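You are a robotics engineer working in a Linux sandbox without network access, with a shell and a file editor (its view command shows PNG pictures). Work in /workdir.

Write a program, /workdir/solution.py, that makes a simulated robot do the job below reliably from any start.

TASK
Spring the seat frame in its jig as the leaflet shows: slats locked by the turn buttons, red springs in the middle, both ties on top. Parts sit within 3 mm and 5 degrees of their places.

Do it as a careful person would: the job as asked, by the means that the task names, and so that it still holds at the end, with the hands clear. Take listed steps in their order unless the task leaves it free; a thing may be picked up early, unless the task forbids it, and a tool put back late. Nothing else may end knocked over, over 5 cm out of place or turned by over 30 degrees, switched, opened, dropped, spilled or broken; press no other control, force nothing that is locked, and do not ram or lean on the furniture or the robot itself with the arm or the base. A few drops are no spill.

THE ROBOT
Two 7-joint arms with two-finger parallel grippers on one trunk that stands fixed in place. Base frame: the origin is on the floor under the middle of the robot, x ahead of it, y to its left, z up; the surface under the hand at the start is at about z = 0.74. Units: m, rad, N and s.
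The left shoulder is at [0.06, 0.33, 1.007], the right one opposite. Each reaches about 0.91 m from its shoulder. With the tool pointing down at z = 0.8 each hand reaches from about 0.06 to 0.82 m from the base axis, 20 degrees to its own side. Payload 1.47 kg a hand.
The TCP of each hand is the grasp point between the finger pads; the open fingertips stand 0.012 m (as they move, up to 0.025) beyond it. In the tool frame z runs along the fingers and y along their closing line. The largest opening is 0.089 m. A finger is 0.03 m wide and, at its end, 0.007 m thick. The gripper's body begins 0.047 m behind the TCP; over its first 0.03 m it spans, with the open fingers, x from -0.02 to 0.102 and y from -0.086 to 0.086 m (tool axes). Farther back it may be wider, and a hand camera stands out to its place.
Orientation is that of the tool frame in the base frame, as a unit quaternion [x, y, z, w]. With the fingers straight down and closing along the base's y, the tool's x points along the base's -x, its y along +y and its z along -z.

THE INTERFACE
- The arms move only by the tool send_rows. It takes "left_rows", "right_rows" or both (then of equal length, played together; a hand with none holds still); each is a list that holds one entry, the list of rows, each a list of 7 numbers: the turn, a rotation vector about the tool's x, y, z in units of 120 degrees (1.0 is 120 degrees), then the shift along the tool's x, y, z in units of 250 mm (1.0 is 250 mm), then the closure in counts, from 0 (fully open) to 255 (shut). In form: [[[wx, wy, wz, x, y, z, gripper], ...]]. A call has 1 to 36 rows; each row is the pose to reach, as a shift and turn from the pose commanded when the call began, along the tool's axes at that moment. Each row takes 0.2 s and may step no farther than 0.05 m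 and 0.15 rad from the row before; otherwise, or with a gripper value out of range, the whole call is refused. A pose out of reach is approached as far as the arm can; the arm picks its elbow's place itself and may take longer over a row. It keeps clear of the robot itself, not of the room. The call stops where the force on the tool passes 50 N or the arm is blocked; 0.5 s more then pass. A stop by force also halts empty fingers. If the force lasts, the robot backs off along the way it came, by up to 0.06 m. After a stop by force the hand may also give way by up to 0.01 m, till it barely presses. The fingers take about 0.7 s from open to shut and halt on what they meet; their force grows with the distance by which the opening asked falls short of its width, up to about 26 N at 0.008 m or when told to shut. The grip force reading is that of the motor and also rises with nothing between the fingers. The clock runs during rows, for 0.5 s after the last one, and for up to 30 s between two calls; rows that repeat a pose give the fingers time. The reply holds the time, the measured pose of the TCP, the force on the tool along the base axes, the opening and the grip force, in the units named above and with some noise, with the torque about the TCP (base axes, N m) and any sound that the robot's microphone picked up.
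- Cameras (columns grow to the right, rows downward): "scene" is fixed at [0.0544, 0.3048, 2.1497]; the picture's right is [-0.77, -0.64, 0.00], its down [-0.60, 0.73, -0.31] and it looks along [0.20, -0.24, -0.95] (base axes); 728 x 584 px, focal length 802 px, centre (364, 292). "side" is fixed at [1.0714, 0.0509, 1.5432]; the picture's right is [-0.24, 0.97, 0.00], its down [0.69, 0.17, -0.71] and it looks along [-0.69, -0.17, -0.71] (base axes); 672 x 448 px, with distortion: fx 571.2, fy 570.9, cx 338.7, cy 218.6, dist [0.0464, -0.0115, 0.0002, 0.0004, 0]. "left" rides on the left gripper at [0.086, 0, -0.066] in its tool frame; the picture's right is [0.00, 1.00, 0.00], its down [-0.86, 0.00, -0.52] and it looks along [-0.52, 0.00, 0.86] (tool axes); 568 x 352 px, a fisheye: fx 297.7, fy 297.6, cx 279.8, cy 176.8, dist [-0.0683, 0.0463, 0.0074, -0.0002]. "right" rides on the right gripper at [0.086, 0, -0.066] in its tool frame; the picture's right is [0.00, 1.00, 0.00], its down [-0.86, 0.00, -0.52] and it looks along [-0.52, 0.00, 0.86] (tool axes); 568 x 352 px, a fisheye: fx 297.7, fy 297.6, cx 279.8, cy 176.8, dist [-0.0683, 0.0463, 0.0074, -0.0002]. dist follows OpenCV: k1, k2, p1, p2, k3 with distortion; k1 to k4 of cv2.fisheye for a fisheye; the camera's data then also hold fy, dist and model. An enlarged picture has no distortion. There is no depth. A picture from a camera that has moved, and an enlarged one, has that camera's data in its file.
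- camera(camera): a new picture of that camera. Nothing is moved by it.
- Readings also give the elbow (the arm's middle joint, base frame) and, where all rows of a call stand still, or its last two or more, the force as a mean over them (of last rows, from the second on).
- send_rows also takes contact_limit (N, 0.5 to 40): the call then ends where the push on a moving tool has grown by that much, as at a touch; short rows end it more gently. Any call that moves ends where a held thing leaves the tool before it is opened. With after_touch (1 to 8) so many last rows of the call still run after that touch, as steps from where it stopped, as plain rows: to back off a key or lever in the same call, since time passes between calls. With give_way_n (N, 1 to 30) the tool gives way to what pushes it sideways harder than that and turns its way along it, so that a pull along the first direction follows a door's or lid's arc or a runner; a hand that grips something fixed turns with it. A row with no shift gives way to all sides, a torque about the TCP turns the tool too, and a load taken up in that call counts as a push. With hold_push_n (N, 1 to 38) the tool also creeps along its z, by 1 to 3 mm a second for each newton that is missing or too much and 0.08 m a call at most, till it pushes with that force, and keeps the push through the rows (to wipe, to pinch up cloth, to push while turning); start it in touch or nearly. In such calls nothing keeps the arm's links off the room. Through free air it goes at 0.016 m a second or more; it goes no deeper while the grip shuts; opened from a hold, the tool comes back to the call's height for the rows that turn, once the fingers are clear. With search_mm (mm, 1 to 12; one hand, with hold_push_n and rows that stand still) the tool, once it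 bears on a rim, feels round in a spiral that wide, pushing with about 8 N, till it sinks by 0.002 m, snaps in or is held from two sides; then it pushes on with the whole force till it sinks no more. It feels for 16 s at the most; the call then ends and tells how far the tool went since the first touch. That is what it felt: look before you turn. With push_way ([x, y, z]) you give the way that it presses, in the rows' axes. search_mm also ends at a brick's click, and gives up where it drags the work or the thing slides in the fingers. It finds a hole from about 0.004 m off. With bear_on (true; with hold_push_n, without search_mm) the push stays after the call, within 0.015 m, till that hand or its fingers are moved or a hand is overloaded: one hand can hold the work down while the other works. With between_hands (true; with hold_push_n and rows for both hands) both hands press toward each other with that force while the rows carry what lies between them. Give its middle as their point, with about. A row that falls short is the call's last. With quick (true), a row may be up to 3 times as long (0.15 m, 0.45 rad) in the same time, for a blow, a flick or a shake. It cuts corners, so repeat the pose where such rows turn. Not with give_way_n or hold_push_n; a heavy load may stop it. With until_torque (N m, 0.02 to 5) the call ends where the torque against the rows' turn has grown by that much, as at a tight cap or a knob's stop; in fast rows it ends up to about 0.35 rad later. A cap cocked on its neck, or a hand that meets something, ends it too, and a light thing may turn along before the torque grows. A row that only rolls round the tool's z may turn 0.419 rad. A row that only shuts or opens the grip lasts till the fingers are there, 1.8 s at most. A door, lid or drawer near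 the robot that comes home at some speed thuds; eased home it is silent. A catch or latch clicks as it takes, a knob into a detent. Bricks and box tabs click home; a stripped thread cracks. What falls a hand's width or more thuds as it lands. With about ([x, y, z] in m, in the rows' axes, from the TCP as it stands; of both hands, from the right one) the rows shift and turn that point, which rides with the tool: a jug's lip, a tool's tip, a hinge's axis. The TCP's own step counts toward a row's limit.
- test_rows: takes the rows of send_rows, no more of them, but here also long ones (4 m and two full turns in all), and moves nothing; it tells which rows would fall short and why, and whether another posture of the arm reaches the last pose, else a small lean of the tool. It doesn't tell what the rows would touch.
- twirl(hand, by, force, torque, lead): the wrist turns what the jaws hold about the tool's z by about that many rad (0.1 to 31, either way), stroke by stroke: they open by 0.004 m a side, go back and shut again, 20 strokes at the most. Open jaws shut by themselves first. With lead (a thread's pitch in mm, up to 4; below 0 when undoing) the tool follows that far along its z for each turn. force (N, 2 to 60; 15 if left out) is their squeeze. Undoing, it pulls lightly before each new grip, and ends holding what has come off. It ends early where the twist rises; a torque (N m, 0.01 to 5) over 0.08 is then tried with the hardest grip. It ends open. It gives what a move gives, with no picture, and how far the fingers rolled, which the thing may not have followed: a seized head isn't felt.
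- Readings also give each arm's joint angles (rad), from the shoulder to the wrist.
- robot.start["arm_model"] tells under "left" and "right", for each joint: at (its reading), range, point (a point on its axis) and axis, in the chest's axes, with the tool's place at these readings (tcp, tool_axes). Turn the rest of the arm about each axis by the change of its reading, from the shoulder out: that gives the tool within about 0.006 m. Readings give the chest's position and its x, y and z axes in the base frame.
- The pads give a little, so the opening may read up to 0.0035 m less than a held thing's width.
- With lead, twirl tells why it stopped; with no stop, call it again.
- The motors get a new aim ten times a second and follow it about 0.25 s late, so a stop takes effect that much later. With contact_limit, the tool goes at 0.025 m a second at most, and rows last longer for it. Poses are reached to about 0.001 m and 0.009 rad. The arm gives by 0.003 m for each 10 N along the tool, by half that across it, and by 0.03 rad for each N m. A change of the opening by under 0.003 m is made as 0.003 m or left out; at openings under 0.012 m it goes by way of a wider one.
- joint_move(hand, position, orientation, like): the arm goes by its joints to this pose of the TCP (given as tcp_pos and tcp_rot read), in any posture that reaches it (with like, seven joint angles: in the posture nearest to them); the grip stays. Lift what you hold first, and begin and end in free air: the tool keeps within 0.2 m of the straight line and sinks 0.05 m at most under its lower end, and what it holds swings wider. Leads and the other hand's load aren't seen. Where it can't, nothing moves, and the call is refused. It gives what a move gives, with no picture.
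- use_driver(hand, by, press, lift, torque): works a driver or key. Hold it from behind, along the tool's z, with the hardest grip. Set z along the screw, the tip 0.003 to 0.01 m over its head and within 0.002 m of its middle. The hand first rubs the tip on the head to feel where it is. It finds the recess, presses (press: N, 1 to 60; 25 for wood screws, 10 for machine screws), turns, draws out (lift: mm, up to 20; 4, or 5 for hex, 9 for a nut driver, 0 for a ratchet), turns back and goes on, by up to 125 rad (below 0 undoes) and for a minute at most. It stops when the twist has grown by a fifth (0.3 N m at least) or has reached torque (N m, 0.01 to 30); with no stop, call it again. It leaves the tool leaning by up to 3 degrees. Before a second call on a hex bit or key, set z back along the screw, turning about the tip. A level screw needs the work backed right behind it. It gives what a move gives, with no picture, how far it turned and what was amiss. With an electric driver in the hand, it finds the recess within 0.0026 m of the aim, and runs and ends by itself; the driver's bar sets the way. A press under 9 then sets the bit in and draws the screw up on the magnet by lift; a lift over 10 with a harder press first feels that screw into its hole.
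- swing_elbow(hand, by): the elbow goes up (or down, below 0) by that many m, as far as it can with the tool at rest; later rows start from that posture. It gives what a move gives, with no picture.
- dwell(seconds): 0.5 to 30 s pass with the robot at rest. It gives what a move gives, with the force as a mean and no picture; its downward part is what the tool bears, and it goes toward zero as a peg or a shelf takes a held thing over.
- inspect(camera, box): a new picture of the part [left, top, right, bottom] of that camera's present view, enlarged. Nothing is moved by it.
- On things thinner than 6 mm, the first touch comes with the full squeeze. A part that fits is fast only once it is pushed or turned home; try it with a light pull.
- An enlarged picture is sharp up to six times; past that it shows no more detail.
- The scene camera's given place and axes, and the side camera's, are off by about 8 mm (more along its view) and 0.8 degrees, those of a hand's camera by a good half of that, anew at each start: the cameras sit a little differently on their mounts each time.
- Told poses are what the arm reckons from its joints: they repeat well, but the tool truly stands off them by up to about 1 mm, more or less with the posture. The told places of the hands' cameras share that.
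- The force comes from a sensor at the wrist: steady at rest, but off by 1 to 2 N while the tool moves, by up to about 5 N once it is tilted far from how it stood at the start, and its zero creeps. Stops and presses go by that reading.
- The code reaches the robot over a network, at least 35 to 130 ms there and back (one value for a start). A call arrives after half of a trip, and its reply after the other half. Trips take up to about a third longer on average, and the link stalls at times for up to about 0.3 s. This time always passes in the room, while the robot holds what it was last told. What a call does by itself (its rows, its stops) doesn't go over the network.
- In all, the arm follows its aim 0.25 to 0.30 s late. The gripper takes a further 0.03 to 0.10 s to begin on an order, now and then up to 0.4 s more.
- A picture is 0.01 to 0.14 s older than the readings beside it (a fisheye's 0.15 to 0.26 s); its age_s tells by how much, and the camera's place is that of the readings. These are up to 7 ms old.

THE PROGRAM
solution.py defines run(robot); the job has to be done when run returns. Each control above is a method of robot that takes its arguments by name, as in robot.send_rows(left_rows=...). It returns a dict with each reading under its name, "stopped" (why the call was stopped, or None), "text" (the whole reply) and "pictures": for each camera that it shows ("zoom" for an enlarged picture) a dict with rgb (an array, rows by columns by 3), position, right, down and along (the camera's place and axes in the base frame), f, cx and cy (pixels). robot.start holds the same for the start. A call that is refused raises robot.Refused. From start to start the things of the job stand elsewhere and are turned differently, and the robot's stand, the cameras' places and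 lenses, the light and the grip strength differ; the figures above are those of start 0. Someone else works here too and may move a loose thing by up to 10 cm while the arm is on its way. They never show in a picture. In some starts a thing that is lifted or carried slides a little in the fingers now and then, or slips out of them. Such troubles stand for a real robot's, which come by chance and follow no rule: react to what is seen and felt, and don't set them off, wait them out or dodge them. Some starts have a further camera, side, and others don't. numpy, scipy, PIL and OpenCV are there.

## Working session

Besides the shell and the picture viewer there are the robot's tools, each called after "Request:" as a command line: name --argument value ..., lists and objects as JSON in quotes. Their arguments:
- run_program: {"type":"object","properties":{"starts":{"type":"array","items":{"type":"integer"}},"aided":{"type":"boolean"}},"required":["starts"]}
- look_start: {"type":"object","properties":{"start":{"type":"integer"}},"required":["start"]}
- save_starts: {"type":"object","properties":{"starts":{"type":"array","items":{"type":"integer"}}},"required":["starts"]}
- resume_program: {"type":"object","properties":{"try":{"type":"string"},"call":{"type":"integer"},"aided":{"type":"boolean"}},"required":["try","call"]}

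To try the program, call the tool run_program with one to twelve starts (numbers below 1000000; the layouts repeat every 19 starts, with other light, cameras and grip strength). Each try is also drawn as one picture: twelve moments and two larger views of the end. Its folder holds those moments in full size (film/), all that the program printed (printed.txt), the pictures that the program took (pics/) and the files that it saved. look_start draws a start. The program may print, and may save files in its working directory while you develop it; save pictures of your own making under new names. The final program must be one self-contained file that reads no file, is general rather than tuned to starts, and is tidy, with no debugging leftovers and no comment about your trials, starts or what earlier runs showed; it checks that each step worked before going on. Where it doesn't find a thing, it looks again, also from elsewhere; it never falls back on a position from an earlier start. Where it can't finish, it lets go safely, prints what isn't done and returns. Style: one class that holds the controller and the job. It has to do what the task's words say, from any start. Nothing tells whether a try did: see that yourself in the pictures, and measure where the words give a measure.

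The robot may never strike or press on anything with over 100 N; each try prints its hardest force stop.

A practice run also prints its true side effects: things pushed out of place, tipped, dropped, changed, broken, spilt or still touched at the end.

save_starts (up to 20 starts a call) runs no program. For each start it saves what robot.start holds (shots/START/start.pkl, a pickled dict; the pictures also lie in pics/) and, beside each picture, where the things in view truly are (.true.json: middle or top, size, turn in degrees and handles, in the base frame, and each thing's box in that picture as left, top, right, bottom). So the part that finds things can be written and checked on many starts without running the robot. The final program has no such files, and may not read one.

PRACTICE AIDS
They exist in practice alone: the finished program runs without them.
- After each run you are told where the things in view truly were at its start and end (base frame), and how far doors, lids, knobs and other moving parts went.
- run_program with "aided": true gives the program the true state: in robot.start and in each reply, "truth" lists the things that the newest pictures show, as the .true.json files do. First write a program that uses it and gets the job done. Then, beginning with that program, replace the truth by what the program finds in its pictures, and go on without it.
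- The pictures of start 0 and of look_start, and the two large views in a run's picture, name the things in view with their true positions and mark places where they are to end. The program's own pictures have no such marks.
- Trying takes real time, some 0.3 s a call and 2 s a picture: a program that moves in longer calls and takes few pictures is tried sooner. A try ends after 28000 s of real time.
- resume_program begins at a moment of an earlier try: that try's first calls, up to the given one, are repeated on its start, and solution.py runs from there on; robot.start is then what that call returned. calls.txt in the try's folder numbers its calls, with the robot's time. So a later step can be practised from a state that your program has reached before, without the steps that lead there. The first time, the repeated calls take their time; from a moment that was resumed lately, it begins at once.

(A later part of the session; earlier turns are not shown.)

View /workdir/v/a.png

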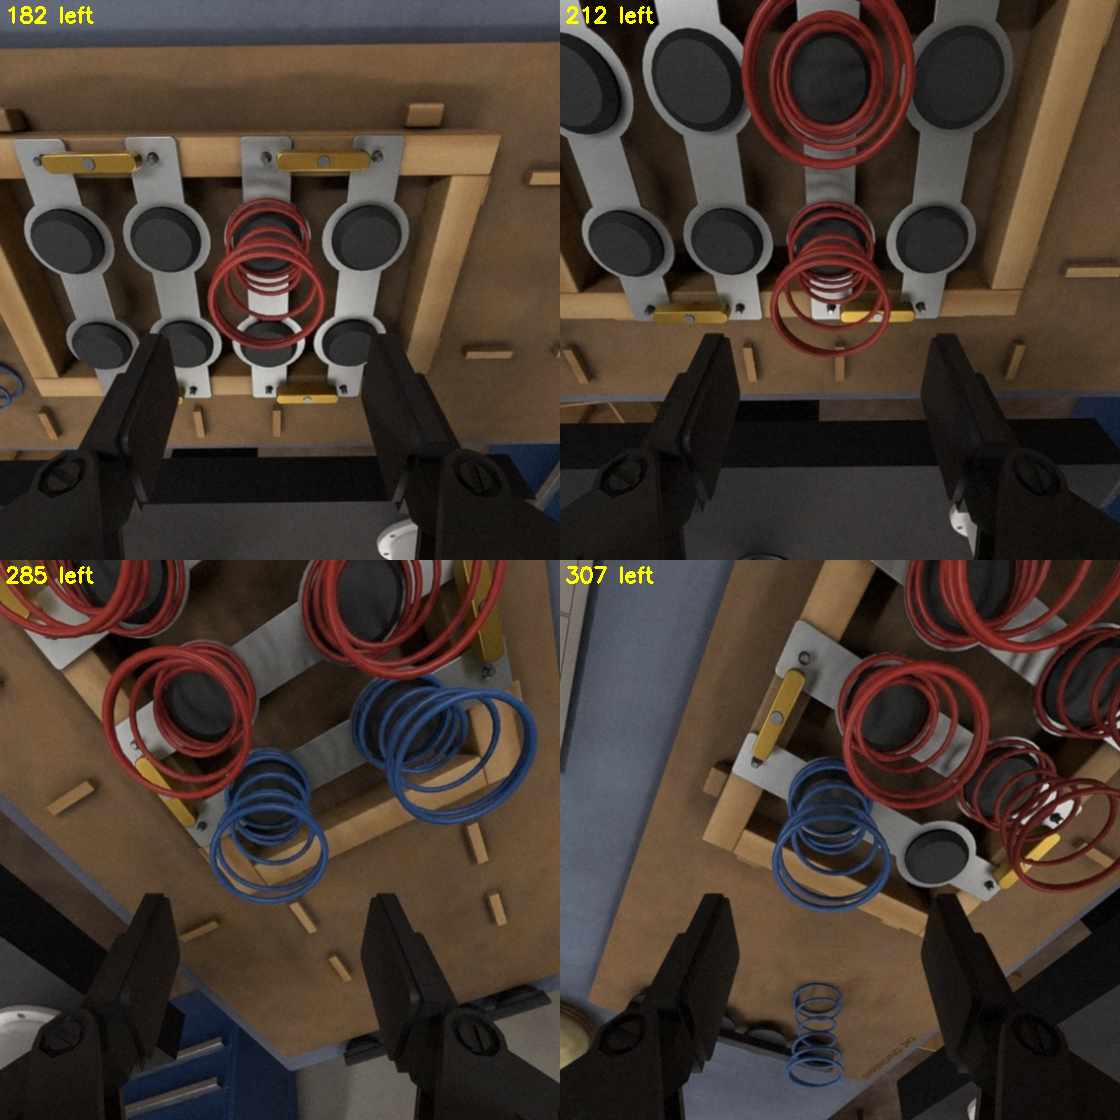

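```bash
cd /workdir && ls && cat build.sh && wc -l dev/p*.py dev/debug.py && ls -d */ | tail -50
```

```text
build.sh
dev
dev_v1
dev_v2
dev_v3
mont.py
pics
runs
shots
solution.py
start0
tr.py
v
#!/bin/sh
cd /workdir
cat dev/p0_head.py dev/p1_shapes.py dev/p2_fit.py dev/p3_hand.py dev/p4_job.py > solution.py
[ "$1" = final ] || cat dev/debug.py >> solution.py
[ "$1" = drop ] && cat dev/drop.py >> solution.py
[ "$1" = resume ] && python3 dev/mkresume.py $2 $3 $4 && cat dev/resume.py >> solution.py
python3 -c "import solution"
   78 dev/p0_head.py
  224 dev/p1_shapes.py
  298 dev/p2_fit.py
  204 dev/p3_hand.py
  759 dev/p4_job.py
   11 dev/pic.py
   76 dev/debug.py
 1650 total
dev/
dev_v1/
dev_v2/
dev_v3/
pics/
runs/
shots/
start0/
v/
```

```bash
cd /workdir && cat dev/p0_head.py dev/p1_shapes.py dev/p2_fit.py
```

```text
"""Springs a seat frame in its jig: slats, turn buttons, red springs, blue springs, ties.

Parts are found in the overhead picture, measured again by the hand cameras just before
they are gripped and just before they are set down, and lowered under a force limit.
Poses are 4 x 4 matrices in the base frame; lengths are metres, angles radians.
"""
from itertools import product
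from types import SimpleNamespace as Record

import cv2
import numpy as np
from scipy.optimize import least_squares, linear_sum_assignment
from scipy.spatial.transform import Rotation

MM = 0.001
DEG = np.pi / 180
UP = np.array([0.0, 0.0, 1.0])


# ---------------------------------------------------------------- poses

def pose(position=(0, 0, 0), turn=(0, 0, 0)):
    """The pose with this position and this rotation vector."""
    return nudge(np.array([*position, *turn], float))


def flat(x=0.0, y=0.0, z=0.0, yaw=0.0):
    """A level pose."""
    return pose((x, y, z), (0, 0, yaw))


def nudge(step):
    """The pose of a six-vector (shift, then rotation vector), or the poses of many."""
    matrix = np.tile(np.eye(4), step.shape[:-1] + (1, 1))
    matrix[..., :3, :3], matrix[..., :3, 3] = Rotation.from_rotvec(step[..., 3:]).as_matrix(), step[..., :3]
    return matrix


def gap(first, second):
    """The six-vector that leads from one pose to another, in the first one's axes."""
    between = np.linalg.inv(first) @ second
    return np.r_[between[:3, 3], Rotation.from_matrix(between[:3, :3]).as_rotvec()]


def carry(matrix, points):
    return np.asarray(points) @ matrix[:3, :3].T + matrix[:3, 3]


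def heading(matrix):
    return np.arctan2(matrix[1, 0], matrix[0, 0])


def lean(matrix):
    """How far a pose's z axis leans from the vertical."""
    return np.arccos(np.clip(matrix[2, 2], -1, 1))


def wrap(angle, period=2 * np.pi):
    return (angle + period / 2) % period - period / 2


def apart(first, second):
    """The horizontal distance between two poses."""
    return np.linalg.norm(first[:2, 3] - second[:2, 3])


def nearest(poses, matrix):
    return min(poses, key=lambda other: abs(other - matrix).sum())


def raised(matrix, by):
    return flat(z=by) @ matrix


def spread(shift_mm, turn_deg):
    """Six standard deviations from millimetres and degrees (one value or three of each)."""
    return np.r_[np.ones(3) * shift_mm * MM, np.ones(3) * turn_deg * DEG]


# ---------------------------------------------------------------- the things of the job
# Jig axes: the origin is the middle of the seat frame's top face, x runs along the slats.
# A slat's and a tie's origin is the middle of its underside, x along it; a spring's is its
# middle, z along its axis.

TABLE_HEIGHT = 0.74
TABLE, BOARD = -42 * MM, -30 * MM
BOARD_CORNERS = np.array([[-205, -440], [155, 440]]) * MM
FRAME_HALF = np.array([101.8, 161.8]) * MM
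RAIL = 21.7 * MM
PIN_X, BOSS_X, END_X = 91 * MM, 42 * MM, 84 * MM
SLAT_Y = np.array([-93, -31, 31, 93]) * MM
BUTTONS = list(product((-PIN_X, PIN_X), (62 * MM, -62 * MM)))
BUTTON_TOP, LOCKED = 14.3 * MM, np.pi / 2
PLATE, PLUG, BOSS_RADIUS = 3 * MM, 9 * MM, 21.3 * MM
SPRING_HALF, SPRING_RADIUS, WIRE = 37.5 * MM, 26 * MM, 1.5 * MM

STEEL, DARK, WOOD, BRASS, PIVOT, BLACK, RED, BLUE, CONTRAST = range(9)


def colour_channels(rgb):
    """For each material a picture in which it is brighter than what usually surrounds it.

    The last keeps all three colours, with the shadows lifted, for edges of any contrast.
    """
    red, green, blue = cv2.split(rgb)
    low, high = rgb.min(2), rgb.max(2)
    brass = 0.5 * (red + green) - 1.5 * blue
    return [1.5 * low - high, -0.4 * (red + green + blue), 0.5 * (red + green), brass, -brass,
            20 * (0.65 * np.sqrt(low) - np.sqrt(high)), red - green - np.maximum(green - blue, 2 * (blue - green)),
            blue - red, 20 * np.sqrt(rgb)]


def circle(x, y, radius, count):
    """Points on a circle and their outward normals."""
    angle = (np.arange(count) + 0.5) * 2 * np.pi / count
    normals = np.c_[np.cos(angle), np.sin(angle)]
    return normals * radius + (x, y), normals


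def oblong(half_x, half_y, step, corner):
    """Points on a rectangle's sides, short of its corners, and their outward normals."""
    points, normals = [], []
    for normal, depth, half in (((1, 0), half_x, half_y), ((0, 1), half_y, half_x)):
        along = np.linspace(corner - half, half - corner, max(2, int(2 * (half - corner) / step) + 1))
        for sign in (1, -1):
            out = sign * np.array(normal, float)
            points += [out * depth + np.array(normal[::-1]) * t for t in along]
            normals += [out] * len(along)
    return np.array(points), np.array(normals)


def wall(outline, foot, top, channel, keep=None, hollow=False, far_only=False, fine=False):
    """Samples of an upright wall: top and foot, outward normal, and the channel it shows in.

    A wall that is far_only makes a clear edge only where it faces away from the camera;
    a fine one is too small to search for.
    """
    points, normals = outline
    if keep is not None:
        points, normals = points[keep(points)], normals[keep(points)]
    ones = np.ones(len(points))
    return Record(top=np.c_[points, top * ones], foot=np.c_[points, foot * ones],
                  out=np.c_[-normals if hollow else normals, 0 * ones], channel=np.full(len(points), channel),
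                  far_only=np.full(len(points), far_only), fine=np.full(len(points), fine))


def joined(walls):
    return Record(**{key: np.concatenate([vars(w)[key] for w in walls]) for key in vars(walls[0])})


def placed(walls, matrix):
    return Record(**{**vars(walls), "top": carry(matrix, walls.top), "foot": carry(matrix, walls.foot),
                     "out": walls.out @ matrix[:3, :3].T})


def boss_model():
    return joined([wall(circle(x, 0, BOSS_RADIUS, 32), PLATE, 7.2 * MM, DARK) for x in (-BOSS_X, BOSS_X)])


def slat_model(channel=STEEL):
    walls = [boss_model(), wall(oblong(102 * MM, 14 * MM, 4 * MM, 3 * MM), PLATE, PLATE, channel,
                                keep=lambda p: abs(abs(p[:, 0]) - BOSS_X) > 25 * MM)]
    for side in (-1, 1):
        walls += [wall(circle(side * BOSS_X, 0, 27 * MM, 40), PLATE, PLATE, channel,
                       keep=lambda p: abs(p[:, 1]) > 16 * MM),
                  wall(circle(side * PIN_X, 0, 3 * MM, 10), PLATE, PLATE, channel, hollow=True, fine=True)]
    return joined(walls)


def tie_model(close):
    """A tie's four black discs. Close up it may shine, so any edge counts, and its rib shows too."""
    discs = [wall(circle(x, 0, SPRING_RADIUS, 36), PLUG, PLUG + PLATE, CONTRAST if close else BLACK,
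                  keep=lambda p: abs(p[:, 1]) > 9 * MM) for x in SLAT_Y]
    rib = wall(oblong(118 * MM, 5.7 * MM, 8 * MM, 2 * MM), 21.7 * MM, 21.7 * MM, CONTRAST)
    return joined(discs + [rib] * close)


def pivot_model():
    return wall(circle(0, 0, 2.8 * MM, 14), BUTTON_TOP, 15 * MM, PIVOT, fine=True)


def button_model():
    return joined([wall(oblong(24.6 * MM, 4.7 * MM, 4 * MM, 3.5 * MM), 3.5 * MM, BUTTON_TOP, BRASS), pivot_model()])


def frame_model(button_angles, slats):
    """The frame's rails, pins and buttons (at an angle of None, the pivot alone), less what slats hide."""
    def bare(points):
        covered = [(y, 12 * MM) for _, y in BUTTONS] + [(y, 17 * MM) for y in slats]
        return np.all([abs(points[:, 1] - y) > half for y, half in covered], axis=0)

    walls = [wall(oblong(*half, 10 * MM, 6 * MM), BOARD, -1.3 * MM, WOOD, bare, hollow, far_only=True)
             for half, hollow in ((FRAME_HALF, False), (FRAME_HALF - RAIL, True))]
    walls += [wall(circle(x, y, 1.3 * MM, 8), 8.2 * MM, 8.4 * MM, STEEL, fine=True)
              for x, y in product((-PIN_X, PIN_X), SLAT_Y) if y not in slats]
    walls += [placed(pivot_model(), flat(x, y)) if angle is None else placed(button_model(), flat(x, y, 0, -angle))
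              for (x, y), angle in zip(BUTTONS, button_angles)]
    return joined(walls)


def spring_model(channel):
    """Points and tangents along a spring's wire: an hourglass coil between two rings."""
    def coil(t):
        angle = np.pi * (4.5 * t + 0.5)
        radius = np.interp(abs(t), [0, 0.25, 0.5, 0.75], [16.8, 18.4, 22.4, 24.5]) * MM
        return np.c_[radius * np.cos(angle), radius * np.sin(angle), (SPRING_HALF - WIRE) * t]

    t = np.linspace(-0.93, 0.93, 130)
    ring, out = circle(0, 0, SPRING_RADIUS - WIRE, 36)
    rings = [np.c_[ring, np.full(len(ring), side * (SPRING_HALF - WIRE))] for side in (-1, 1)]
    around = np.c_[-out[:, 1], out[:, 0], np.zeros(len(ring))]
    tangent = np.r_[coil(t + 1e-4) - coil(t), around, around]
    return Record(wire=np.vstack([coil(t), *rings]), channel=channel,
                  tangent=tangent / np.linalg.norm(tangent, axis=1, keepdims=True))


def solid(drums):
    """Points that fill upright drums, each given as x, y, radius, foot and top."""
    points = []
    for x, y, radius, foot, top in drums:
        for z in np.linspace(foot, top, int((top - foot) / (5 * MM)) + 2):
            for r in np.arange(radius, 0, -4 * MM) if z in (foot, top) else [radius]:
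                ring = circle(x, y, r, int(2 * np.pi * r / (4 * MM)) + 1)[0]
                points.append(np.c_[ring, np.full(len(ring), z)])
    return np.vstack(points)


def spring_kind(name, channel, rows):
    model = spring_model(channel)
    return Record(name=name, model=model, close_model=model, slack=3 * MM, pitch=0, round=True,
                  width=2 * SPRING_RADIUS,
                  body=solid([(0, 0, SPRING_RADIUS, -SPRING_HALF, SPRING_HALF)]), base=-SPRING_HALF,
                  grip_top=SPRING_HALF, bite=18 * MM, gap=7 * MM, entry=9 * MM,
                  sure=0.6, sigma=spread((4, 4, 2), (4, 4, 30)),
                  places=[flat(x, y, PLATE + SPRING_HALF) for y in rows for x in (BOSS_X, -BOSS_X)])


# A kind of part is gripped `bite` deep below `grip_top` across its `width`, by fingers that
# open by `gap` a side. `base` is its lowest height; it sinks by `entry` into its place.
# A match above `sure` needs no second search; `sigma` is how far a first guess may be off.
# Hand cameras search for `close_model` with this `slack`. Its outline repeats at `pitch`.
SLAT = Record(name="slat", model=slat_model(), close_model=slat_model(), slack=3 * MM, pitch=2 * BOSS_X,
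              round=False, width=28 * MM, base=0.0,
              body=solid([(x, 0, 14 * MM, 0, PLATE) for x in np.linspace(-89, 89, 16) * MM]
                         + [(x, 0, r, 0, z) for x in (-BOSS_X, BOSS_X)
                            for r, z in ((27 * MM, PLATE), (BOSS_RADIUS, 12 * MM))]),
              grip_top=PLATE, bite=9.5 * MM, gap=7 * MM, entry=10 * MM,
              sure=0.85, sigma=spread(5, (8, 3, 4)), places=[flat(0, y) for y in SLAT_Y])
RED_SPRING = spring_kind("red spring", RED, SLAT_Y[[1, 2]])
BLUE_SPRING = spring_kind("blue spring", BLUE, SLAT_Y[[0, 3]])
TIE = Record(name="tie", model=tie_model(False), close_model=tie_model(True), slack=2 * MM, pitch=62 * MM,
             round=False, width=12 * MM, base=0.0,
             body=solid([(x, 0, 6 * MM, PLUG, 22 * MM) for x in np.linspace(-113, 113, 39) * MM]
                        + [(x, 0, SPRING_RADIUS, 0, PLUG + PLATE) for x in SLAT_Y]),
             grip_top=22 * MM, bite=9 * MM, gap=8 * MM, entry=PLUG,
             sure=0.8, sigma=spread(5, (8, 3, 4)),
             places=[flat(x, 0, PLATE + 2 * SPRING_HALF - PLUG, np.pi / 2) for x in (BOSS_X, -BOSS_X)])
KINDS = [SLAT, RED_SPRING, BLUE_SPRING, TIE]


def new_part(kind, matrix):
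    """One loose or seated part, with its last known pose.

    A capsized slat lies on its bosses; its pose is that of an upright one with the same outline.
    """
    return Record(kind=kind, pose=matrix, capsized=False)


def cloud(part):
    return carry(part.pose, part.kind.body)


def upright(kind, matrix):
    """A spring is the same either way up: the one of its two poses whose axis points up."""
    return matrix @ pose(turn=(0, np.pi, 0)) if kind.round and matrix[2, 2] < 0 else matrix


def aligned(kind, place, matrix):
    """The place turned about its axis, as the part's symmetry allows, to lie nearest to the pose."""
    turn = heading(np.linalg.inv(place) @ matrix)
    return place @ flat(yaw=turn if kind.round else np.pi * round(turn / np.pi))


def sits_at(part, place):
    error = gap(aligned(part.kind, place, part.pose), part.pose)
    return (np.hypot(*error[:2]) < 2.5 * MM and abs(error[2]) < 2.3 * MM and np.linalg.norm(error[3:]) < 4 * DEG
            and not part.capsized)


def is_seated(part):
    return any(sits_at(part, place) for place in part.kind.places)


def is_astray(part):
    """Whether a part lies over the frame without sitting in a place of its own."""
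    over_frame = np.all(abs(cloud(part)[:, :2]) < FRAME_HALF, axis=1)
    return over_frame.any() and not is_seated(part)


def lies_over(upper, lower):
    distance = np.linalg.norm(cloud(upper)[:, :2] - lower.pose[:2, 3], axis=1).min()
    return upper.pose[2, 3] > lower.pose[2, 3] + 15 * MM and distance < 15 * MM

# ---------------------------------------------------------------- pictures

FAIR_MATCH = 0.47
RANDOM = np.random.default_rng(0)


def make_view(picture, jig, fix=np.eye(4)):
    """A pinhole picture in jig axes: its told pose, its corrected pose and its colour channels."""
    told = pose(picture["position"])
    axes = np.array([picture["right"], picture["down"], picture["along"]], float).T
    told[:3, :3] = Rotation.from_matrix(axes).as_matrix()
    told = np.linalg.inv(jig) @ told
    rgb = cv2.GaussianBlur(np.asarray(picture["rgb"], np.float32), (0, 0), 0.7)
    return Record(rgb=rgb, channels=colour_channels(rgb), told=told, pose=told @ fix, f=picture["f"],
                  centre=np.array([picture["cx"], picture["cy"]]) - 0.5,
                  hidden=np.zeros(rgb.shape[:2], np.uint8), taken=np.zeros(rgb.shape[:2], np.uint8))


def project(view, points):
    """Pixels and depths of points."""
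    local = (points - view.pose[:3, 3]) @ view.pose[:3, :3]
    depth = np.maximum(local[..., 2], 1e-3)
    return view.f * local[..., :2] / depth[..., None] + view.centre, depth


def sample(image, pixels, outside=0):
    pixels = np.clip(pixels, -9999, 9999).astype(np.float32)
    return cv2.remap(image, pixels, None, cv2.INTER_LINEAR, borderValue=outside)


def flagged(mask, pixels):
    """Which of these pixels are set in the mask or lie outside the picture."""
    height, width = mask.shape
    column, row = np.round(np.clip(pixels, -1, 9999)).astype(int).T
    inside = (column > 2) & (row > 2) & (column < width - 3) & (row < height - 3)
    return ~inside | (mask[row.clip(0, height - 1), column.clip(0, width - 1)] > 0)


def hide(view, points, margin):
    """Marks the convex hull of these points as out of sight."""
    hull = cv2.convexHull(np.clip(project(view, points)[0], -9999, 9999).astype(np.int32))
    cv2.fillConvexPoly(view.hidden, hull, 1)
    cv2.polylines(view.hidden, [hull], True, 1, 2 * margin)


def claim(views, model, matrix):
    """Marks a thing's outline as explained, so that no second thing is found on it."""
    points, width = (model.wire, 2.7 * MM) if hasattr(model, "wire") else (model.top, 4.5 * MM)
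    for view in views:
        pixels, depth = project(view, carry(matrix, points))
        for pixel, radius in zip(np.clip(pixels, -999, 9999), width * view.f / np.maximum(depth, 0.05)):
            cv2.circle(view.taken, tuple(int(p + 0.5) for p in pixel), int(radius + 0.5), 1, -1)


def probe(view, model, matrix, reach):
    """Looks across the model's outline for edges (for wire: ridges) within reach of it.

    Gives for each sample in sight how far off the feature lies, how that distance changes
    with the pose, the size of a pixel there and the feature's strength.
    """
    eye = carry(np.linalg.inv(matrix), view.pose[:3, 3])
    is_wire = hasattr(model, "wire")
    if is_wire:
        points, tangents, usable = model.wire, model.tangent, True
        channel = np.full(len(points), model.channel)
    else:
        near = (model.out * (eye - model.top)).sum(1) > 0
        points, usable = np.where(near[:, None], model.foot, model.top), ~(near & model.far_only)
        tangents, channel = np.cross(UP, model.out) * np.sign(eye[2]), model.channel
    pixels, depth = project(view, carry(matrix, points))
    usable = usable & ~flagged(view.hidden, pixels) & (depth > 0.02)
    if not usable.any():
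        return None
    points, tangents, channel, pixels, depth = (a[usable] for a in (points, tangents, channel, pixels, depth))
    along = project(view, carry(matrix, points + 0.1 * MM * tangents))[0] - pixels
    along /= np.linalg.norm(along, axis=1, keepdims=True) + 1e-12
    across = np.c_[-along[:, 1], along[:, 0]]
    scale = view.f / depth
    span = np.maximum(reach * scale, 2.0)
    steps = np.linspace(-1, 1, 25)
    offsets = span[:, None] * steps
    width = np.maximum(WIRE * scale * 1.5, 2.0) if is_wire else np.maximum(span / 12, 1.0)
    taps = ((-1, -0.5), (0, 1), (1, -0.5)) if is_wire else ((-1, 1), (1, -1))
    response = np.zeros(offsets.shape, np.float32)
    for index in np.unique(channel):
        rows, total = channel == index, 0
        for (tap, weight), slide in product(taps, (-1, 1)):
            where = (offsets[rows] + tap * width[rows, None])[..., None] * across[rows, None]
            where += (pixels[rows] + slide * along[rows])[:, None]
            total = total + weight / 2 * sample(view.channels[index], where)
        response[rows] = np.linalg.norm(total, axis=2) if index == CONTRAST else total
    peaks = (response[:, 1:-1] >= response[:, :-2]) & (response[:, 1:-1] > response[:, 2:])
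    best = np.argmax(response[:, 1:-1] * peaks * np.exp(-steps[1:-1] ** 2), axis=1) + 1
    rows = np.arange(len(best))
    before, strength, after = (response[rows, best + k] for k in (-1, 0, 1))
    fraction = np.clip(0.5 * (before - after) / np.minimum(before - 2 * strength + after, -1e-6), -1, 1)
    ray = (pixels - view.centre) / view.f
    pull = np.c_[across, -(across * ray).sum(1)] @ view.pose[:3, :3].T @ matrix[:3, :3]
    return Record(miss=(steps[best] + fraction / 12) * span / scale, slope=np.c_[pull, np.cross(points, pull)],
                  pixel=1 / scale, strength=strength * peaks[rows, best - 1], usable=usable, pixels=pixels,
                  free=~flagged(view.taken, pixels))


def fit(views, model, start, sigma, reach=4 * MM):
    """The pose near the start, held to it by sigma, at which the model meets the pictures.

    With it come the share of the outline that was in sight, the share of that which
    matched, the share that matched and is not claimed by another thing, and the
    information matrix.
    """
    matrix, stiffness = start, np.diag(1 / sigma ** 2)
    spans = [reach]
    while spans[-1] > 1.2 * MM:
        spans.append(spans[-1] * 0.7)
    for span in spans + spans[-1:]:
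        probes = [p for p in (probe(view, model, matrix, span) for view in views) if p]
        if not probes:
            return Record(pose=start, seen=0.0, match=0.0, own=0.0, information=np.zeros((6, 6)))
        found = joined(probes)
        trust = np.clip((found.strength - 3) / 12, 0, 1)
        noise = np.maximum(span / 4, 0.5 * found.pixel)
        step, drift = np.zeros(6), gap(start, matrix)
        for softness in (3, 2, 1, 1):
            left = (found.miss - found.slope @ step) / (softness * noise)
            weight = trust / (1 + left ** 2) ** 2 / (2 * noise) ** 2
            information = found.slope.T @ (found.slope * weight[:, None])
            step = np.linalg.solve(information + stiffness,
                                   found.slope.T @ (weight * found.miss) - stiffness @ drift)
        matrix = matrix @ nudge(step)
    close = abs(found.miss - found.slope @ step) < np.maximum(0.6 * MM, found.pixel)
    matched = close & (found.strength > 7)
    return Record(pose=matrix, seen=np.any([p.usable for p in probes], axis=0).mean(), match=matched.mean(),
                  own=(matched & found.free).mean(), information=information)


def refit(views, model, start, sigma, pitch, reach=2 * MM):
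    """A fit near the start, or one pitch along from it where clearly more of the outline matches."""
    fits = [fit(views, model, start @ flat(shift), sigma, reach) for shift in ((0, pitch, -pitch) if pitch else (0,))]
    return max(fits, key=lambda found: found.own * found.seen * (1.08 if found is fits[0] else 1))


def wire_map(view, channel):
    """Where the picture shows unclaimed wire of this colour, from 0 to 1."""
    ridges = cv2.morphologyEx(view.channels[channel], cv2.MORPH_TOPHAT, np.ones((17, 17), np.uint8))
    coloured = view.channels[channel] > 0
    return np.clip((ridges - 12) / 25, 0, 1) * coloured * (view.hidden == 0) * (view.taken == 0)


def scorer(views, model, near, slack):
    """A quick rating of many poses of the model near a point, forgiving errors up to the slack."""
    if hasattr(model, "wire"):
        points = model.wire[::3]
        maps = []
        for view in views:
            wire = wire_map(view, model.channel)
            blur = 0.5 * slack * view.f / np.linalg.norm(near - view.pose[:3, 3])
            maps.append(cv2.GaussianBlur(wire, (0, 0), blur) - 0.5 * cv2.GaussianBlur(wire, (0, 0), 4 * blur))
    else:
        chosen = np.flatnonzero(~model.fine)
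        chosen = chosen[::len(chosen) // 60 + 1]
        points = np.vstack([model.top[chosen] + side * slack * model.out[chosen] for side in (-1, 1)])
        channel = model.channel[chosen]
        maps = [{c: np.where((view.hidden | view.taken)[..., None], np.nan, np.atleast_3d(view.channels[c]))
                 for c in set(channel)} for view in views]
    points = np.c_[points, np.ones(len(points))].astype(np.float32)

    def evidence(view, images, poses):
        local = (np.linalg.inv(view.pose)[:3] @ poses).astype(np.float32).reshape(-1, 4) @ points.T
        x, y, z = np.moveaxis(local.reshape(len(poses), 3, -1), 1, 0)
        scale = np.float32(view.f) / np.maximum(z, np.float32(0.02))
        pixels = cv2.merge([x * scale + np.float32(view.centre[0]), y * scale + np.float32(view.centre[1])])
        if hasattr(model, "wire"):
            return sample(images, pixels, -0.1)
        inner, outer = np.split(pixels, 2, axis=1)
        steps = [sample(images[c], inner[:, channel == c], np.nan) - sample(images[c], outer[:, channel == c], np.nan)
                 for c in images]
        steps = [np.linalg.norm(step, axis=2) if step.ndim == 3 else step for step in steps]
        return np.fmin(np.fmax(np.hstack(steps) / 25, 0), 1)

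    def rate(poses):
        return np.concatenate([np.max([evidence(view, images, poses[k:k + 4000])
                                       for view, images in zip(views, maps)], axis=0).mean(1)
                               for k in range(0, len(poses), 4000)])
    return rate


def distinct(poses, scores, count, spacing):
    """The best poses, no two of them closer together than the spacing."""
    marks = (poses[:, :3] @ np.array([[0, 0.04, 0], [0, 0, 0], [0, 0, 0.04], [1, 1, 1]])).reshape(-1, 9)
    left, chosen = np.argsort(-scores)[:20000], []
    while len(left) and len(chosen) < count:
        chosen.append(left[0])
        left = left[abs(marks[left] - marks[left[0]]).max(1) > spacing]
    return poses[chosen], scores[chosen]


def search(views, model, guesses, sigma, slack=3 * MM, count=6):
    """Fits of the model, best first, that grow from the most promising of many guessed poses."""
    if not views:
        return [fit(views, model, guesses[0], sigma)]
    rate = scorer(views, model, np.median(guesses[:, :3, 3], axis=0), slack)
    poses, scores = distinct(guesses, rate(guesses), 10 * count, 2 * slack)
    jitter = np.minimum(sigma, slack / np.array([1, 1, 1, 0.04, 0.04, 0.04]))
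    for size in (0.8, 0.6, 0.4, 0.25):
        trials = poses[:, None] @ shaken(jitter * size, 60)
        rated = rate(trials.reshape(-1, 4, 4)).reshape(len(poses), -1)
        poses, scores = trials[np.arange(len(poses)), rated.argmax(1)], rated.max(1)
    fits = [fit(views, model, start, sigma, 1.3 * slack) for start in distinct(poses, scores, count, 2 * slack)[0]]
    return sorted(fits, key=merit, reverse=True)


def merit(found):
    return found.own * min(1.0, 3 * found.seen)


def shaken(sigma, count):
    """Random small poses, the first of them none at all."""
    return nudge(np.r_[np.zeros((1, 6)), RANDOM.normal(size=(count - 1, 6)) * sigma])


def spots(low, high, step):
    """A grid of horizontal positions."""
    return np.stack(np.meshgrid(*(np.arange(a, b + step / 2, step) for a, b in zip(low, high))), -1).reshape(-1, 2)


def scattered(positions, attitudes):
    """Each of these poses shifted to each of these horizontal positions."""
    poses = np.tile(np.array(attitudes, np.float32), (len(positions), 1, 1, 1))
    poses[:, :, :2, 3] += positions[:, None]
    return poses.reshape(-1, 4, 4)


def find_parts(views, kind, missing):
    """Poses of unclaimed parts of a kind in views from one eye: resting level, else anyhow."""
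    eye, resting = views[0].pose[:3, 3], BOARD - kind.base
    positions = spots((-0.3, -0.9), (0.45, 0.9), 3 * MM if kind.round else 6 * MM)
    promise = np.zeros(len(positions))
    for view in views:
        pixels = project(view, np.c_[positions, np.full(len(positions), resting)])[0]
        here = ~flagged(view.hidden, pixels)
        if kind.round:
            size = int(0.04 * view.f / np.linalg.norm(eye - (0, 0, resting))) + 1
            density = cv2.blur(wire_map(view, kind.model.channel), (size, size))
            promise[here] = np.maximum(promise[here], density[tuple(np.round(pixels[here]).astype(int).T[::-1])])
        else:
            promise[here] = 1
    positions = np.r_[positions[promise > 0.06], [(0, 0)]]

    def tumbled(leads):
        """Guesses on the lines of sight through the leads, at any height and tilted."""
        if kind.round:
            guesses = scattered(positions, [flat(z=resting)])[RANDOM.integers(len(positions), size=300000)]
            tilt = np.where(RANDOM.random(len(guesses)) < 0.5, 0, RANDOM.random(len(guesses)))
            angles = np.c_[RANDOM.uniform(0, 7, len(tilt)), np.arccos(tilt), RANDOM.uniform(0, 7, len(tilt))]
            guesses[:, :3, :3] = Rotation.from_euler("ZYZ", angles).as_matrix()
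        else:
            shakes = shaken(spread((6, 6, 0), (18, 10, 3)), 10000)
            guesses = np.concatenate([found.pose @ shakes for found in leads])
        heights = RANDOM.uniform(TABLE - 0.7 * kind.base, 0.06 if kind.round else 0.09, len(guesses))
        sight = guesses[:, :3, 3] - eye
        guesses[:, :3, 3] = eye + sight * ((heights - eye[2]) / sight[:, 2])[:, None]
        return guesses

    turns = [flat(yaw=a * DEG) for a in (range(0, 360, 60) if kind.round else range(0, 180, 5))]
    level = np.r_[scattered(positions, [raised(turn, resting) for turn in turns]),
                  [place @ turn for place in kind.places for turn in turns]]
    poses = []
    while len(poses) < missing:
        before = len(poses)
        leads = search(views, kind.model, level, kind.sigma, count=10)
        if merit(leads[0]) < kind.sure:
            loose = spread((5, 5, 30), (10, 10, 30 if kind.round else 3))
            leads = sorted(leads[:1] + search(views, kind.model, tumbled(leads[:4]), loose), key=merit)[-1:]
        for lead in leads:
            found = refit(views, kind.model, lead.pose, kind.sigma, kind.pitch)
            if len(poses) < missing and merit(found) > (kind.sure if len(poses) > before else FAIR_MATCH):
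                poses.append(upright(kind, found.pose))
                claim(views, kind.model, found.pose)
        if len(poses) == before:
            break
    return poses


def shows_bosses(view, matrix):
    return fit([view], boss_model(), matrix, spread(0.5, 0.5), MM).match > 0.2


def button_angle(views, index, frame=np.eye(4)):
    """How far a button is turned, clockwise from above; None if it can't be made out."""
    model, sigma = button_model(), spread((1.2, 1.2, 0.5), (0.2, 0.2, 5))
    guesses = np.array([frame @ flat(*BUTTONS[index], 0, -angle) for angle in np.linspace(0, LOCKED, 19)])
    fits = search(views, model, guesses, sigma, count=3) + [fit(views, model, end, sigma) for end in guesses[[0, -1]]]
    found = max(fits, key=merit)
    if merit(found) < FAIR_MATCH:
        return None
    angle = wrap(heading(frame) - heading(found.pose) - LOCKED / 2, np.pi) + LOCKED / 2
    return 0.0 if angle < 5 * DEG else LOCKED if angle > LOCKED - 5 * DEG else angle
```

```bash
cd /workdir && cat dev/p3_hand.py
```

```text
# ---------------------------------------------------------------- the hands and their room

SIDE = {"left": 1, "right": -1}
SHOULDER = np.array([0.06, 0.33, 1.007])
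WRIST = (0, 0, -0.265)
NEAREST, REACH, TRUNK = 0.28, 0.712, 0.24
WRIST_RANGE = 163 * DEG
WIDEST = 0.0889
HOVER = 0.04
SQUARE, CROSSWISE = 18 * DEG, 58 * DEG
HAND_BOX = [108, 0, 460, 352]
DOWN = np.diag([-1.0, 1.0, -1.0, 1.0])
ON_ITS_SIDE = pose((0, 0, SPRING_RADIUS - SPRING_HALF), (0, -np.pi / 2, 0))


def other_hand(hand):
    return "left" if hand == "right" else "right"


def tool(x, y, z, yaw, pitch=0.0):
    """A tool pose with the fingers down; at yaw 0 they close along y, the camera toward -x."""
    return flat(x, y, z, yaw) @ DOWN @ pose(turn=(0, pitch, 0))


def tool_yaw(matrix):
    return np.arctan2(-matrix[0, 1], matrix[1, 1])


def backed(matrix, by):
    return matrix @ flat(z=-by)


def tip_length(opening):
    """How far the fingertips stand beyond the TCP."""
    return np.interp(opening / MM, [0, 19, 30, 40, 54, 68, 89], [24.1, 24.8, 24.5, 23.8, 21.9, 18.7, 11.9]) * MM


def grasp_offset(kind):
    """The tool's pose in a part's axes when it holds the part."""
    return tool(0, 0, kind.grip_top - kind.bite + tip_length(kind.width), 0)


def tool_poses(kind, matrix, offset):
    """The tool poses that go with a part's pose, one for each turn that its symmetry allows."""
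    return np.array([matrix @ flat(yaw=a * DEG) @ offset for a in range(0, 360, 10 if kind.round else 180)])


def grasps(kind, matrix, capsized=False):
    """Tool poses that grip a part.

    A slat is taken across its waist or, with no room beside it, lengthwise by a boss; a
    capsized one by an end, which leaves its waist to the other hand. A toppled spring is
    taken across an end ring, aslant or from above, or from end to end.
    """
    offset = grasp_offset(kind)
    if kind is SLAT:
        level = flat(*matrix[:3, 3], heading(matrix)) if lean(matrix) < 2 * DEG else matrix
        by_boss = [tool(x, 0, PLATE - 4.5 * MM + tip_length(2 * BOSS_RADIUS), np.pi / 2) for x in (-BOSS_X, BOSS_X)]
        holds = [offset, flat(-END_X) @ offset] if capsized else [offset, *by_boss]
        return np.concatenate([tool_poses(kind, level, hold) for hold in holds])
    if not kind.round or lean(matrix) < SQUARE:
        return tool_poses(kind, matrix, offset)
    poses, lying = [], lean(matrix) > 70 * DEG
    for end in (1, -1) if lying else (1,):
        axis = end * matrix[:3, 2]
        ring, yaw = matrix[:3, 3] + (SPRING_HALF - WIRE) * axis, np.arctan2(axis[1], axis[0])
        poses += [backed(tool(*ring, yaw + turn, pitch), offset[2, 3] - (SPRING_HALF - WIRE))
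                  for turn, pitch in ((0, min(lean(matrix), 45 * DEG)), (0, 0), (np.pi, 0))]
        if lying:
            across = tool(*matrix[:3, 3], yaw - np.pi / 2) @ pose(turn=(-np.arcsin(axis[2]), 0, 0))
            depth = SPRING_RADIUS - kind.bite + tip_length(2 * SPRING_HALF)
            poses += [backed(across @ pose(turn=(0, pitch, 0)), depth) for pitch in (0, 30 * DEG, -30 * DEG)]
    return np.array(poses)


def by_an_end(held):
    """Whether a slat with this pose in the tool's axes is held by one of its ends."""
    return held[0, 3] < -END_X / 2


def span(kind, held):
    """The width between the fingers of a part with this pose in the tool's axes."""
    if kind.round:
        return 2 * SPRING_HALF if abs(held[1, 2]) > 0.7 else kind.width
    return 2 * BOSS_RADIUS if abs(held[1, 0]) > 0.7 else kind.width


def gape(kind, held):
    """How far the fingers open for a part with this pose in the tool's axes."""
    return min(span(kind, held) + 2 * kind.gap, WIDEST)


def slant(held):
    """The angle between the tool's axis and that of a part with this pose in the tool's axes."""
    return np.arccos(min(abs(held[2, 2]), 1.0))


def stance(kind, held):
    """The tool's pose, in the axes of a part standing on the board, for setting that part down.

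    A spring held aslant is let go leaning, so that it rocks onto its base; one held
    crosswise is laid on its side.
    """
    offset = np.linalg.inv(DOWN @ upright(kind, DOWN @ held))
    if not kind.round or slant(held) < SQUARE:
        return offset
    tilt = np.pi / 2 if slant(held) > CROSSWISE else min(slant(held) - SQUARE, 24 * DEG)
    hinge = np.cross(UP, offset[:3, 2])
    lift = SPRING_HALF * (np.cos(tilt) - 1) + SPRING_RADIUS * np.sin(tilt)
    return pose(lift * UP, tilt * hinge / np.linalg.norm(hinge)) @ offset


def finger_sections(opening, side):
    """Corners of cross-sections of a finger, from its tip to the gripper's body, in tool axes."""
    tip, inner = tip_length(opening) / MM, opening / 2 / MM
    sections = [(13, inner, inner + 8, tip), (13, inner, inner + 14, tip - 22), (15, inner, inner + 24, tip - 44),
                (20, 12, max(inner + 42, 66), -47)]
    return [np.array([(x, side * y, z) for x in (-half, half) for y in (near, far)]) * MM
            for half, near, far, z in sections]


def hand_points(opening):
    """Points on the fingers, under the gripper's body and camera and round the wrist, in tool axes."""
    points = [np.c_[spots((-0.02, -0.086), (0.102, 0.086), 0.0244), np.full(48, -0.047)]]
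    points += [np.c_[circle(0, 0, 0.07, 16)[0], np.full(16, z)] for z in np.arange(-0.08, -0.25, -0.025)]
    for side in (-1, 1):
        sections = finger_sections(opening, side)
        for lower, upper in zip(sections, sections[1:]):
            for corners in (lower, (lower + upper) / 2):
                points += [corners, (corners[:2] + corners[2:]) / 2]
    return np.vstack(points)


def hide_hand(view, tcp, opening, margin):
    for side in (-1, 1):
        sections = finger_sections(opening, side)
        for lower, upper in zip(sections, sections[1:]):
            hide(view, carry(tcp, np.r_[lower, upper]), margin)
    view.hidden[int(0.92 * len(view.hidden)):] = 1


def solve_mount(sightings):
    """The hand camera's mounting error and the frame's pose that explain these sightings of it."""
    sigma = np.r_[spread(6, 0.5), spread((50, 50, 0.7), (0.03, 0.03, 10))]
    play = np.diag(spread(0.6, 0.2) ** 2)
    weights = [np.linalg.inv(np.linalg.cholesky(np.linalg.inv(found.information + np.eye(6)) + play))
               for _, found in sightings]

    def misfit(values):
        fix, frame = nudge(values[:6]), nudge(values[6:])
        terms = [weight @ gap(view.told @ fix @ np.linalg.inv(view.pose) @ found.pose, frame)
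                 for (view, found), weight in zip(sightings, weights)]
        return np.concatenate([values / sigma, *terms])

    values = least_squares(misfit, np.zeros(12), x_scale=MM, loss="soft_l1", f_scale=2).x
    return nudge(values[:6]), nudge(values[6:])


MAP_CELL, MAP_CORNER, MAP_SHAPE = 2 * MM, np.array([-0.5, -1.0]), (550, 1000)
SWEEPS = solid([(x, y, 25 * MM, 0, 0) for x, y in BUTTONS])
FIXTURE = solid([(x, y, 11 * MM, 0, 0) for x, y in oblong(*(FRAME_HALF - RAIL / 2), 8 * MM, 0)[0]]
                + [(x, y, 7 * MM, -12 * MM, -12 * MM) for x, y in oblong(*(FRAME_HALF + 6 * MM), 8 * MM, 0)[0]]
                + [(x, y, 3 * MM, 10 * MM, 10 * MM) for x, y in product((-PIN_X, PIN_X), SLAT_Y)])
RESTS = solid([(x * MM, y * MM, 7 * MM, 0, 0) for x in (-76, 76) for y in (-14, -5, 5, 14)])


def map_cells(points):
    cells = np.round((points[..., :2] - MAP_CORNER) / MAP_CELL).astype(int)
    return cells[..., 0].clip(0, MAP_SHAPE[0] - 1), cells[..., 1].clip(0, MAP_SHAPE[1] - 1)


def height_map(clouds, margin):
    """The heights of table, board, leaflet and these point clouds, widened by the margin."""
    x, y = np.moveaxis(np.indices(MAP_SHAPE).T.swapaxes(0, 1) * MAP_CELL + MAP_CORNER, 2, 0)
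    (x0, y0), (x1, y1) = BOARD_CORNERS
    heights = np.where((x > x0) & (x < x1) & (y > y0) & (y < y1), BOARD, TABLE)
    heights = np.where((x > x1) & (abs(y) < 0.36), np.minimum(TABLE + 1.73 * (x - x1), 0.24), heights)
    points = np.vstack(clouds)
    np.maximum.at(heights, map_cells(points), points[:, 2])
    size = 2 * round(margin / MAP_CELL) + 1
    return cv2.dilate(heights, cv2.getStructuringElement(cv2.MORPH_ELLIPSE, (size, size)))


def intrusion(heights, poses, points):
    """For each pose, how deep the deepest of these points lies under the height map."""
    moved = points @ np.swapaxes(poses[:, :3, :3], 1, 2) + poses[:, None, :3, 3]
    return (heights[map_cells(moved)] - moved[..., 2]).max(1)


def off_board(positions, margin):
    """How far positions lie outside the board, less a margin all round."""
    low, high = BOARD_CORNERS
    return np.maximum(np.maximum(low + margin - positions, positions - high + margin), 0).sum(-1)


def paced(poses, step, rate):
    """Evenly timed poses along a path, at most a step and a turn of this rate apart."""
    gaps = np.array([gap(a, b) for a, b in zip(poses, poses[1:])])
    cost = np.maximum(np.linalg.norm(gaps[:, :3], axis=1) / step, np.linalg.norm(gaps[:, 3:], axis=1) / rate)
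    clock = np.r_[0, np.cumsum(cost + 1e-9)]
    marks = np.interp(np.linspace(0, clock[-1], int(clock[-1]) + 2)[1:], clock, np.arange(len(clock)))
    legs = np.minimum(marks.astype(int), len(gaps) - 1)
    return [poses[k] @ nudge(gaps[k] * (mark - k)) for k, mark in zip(legs, marks)]
```

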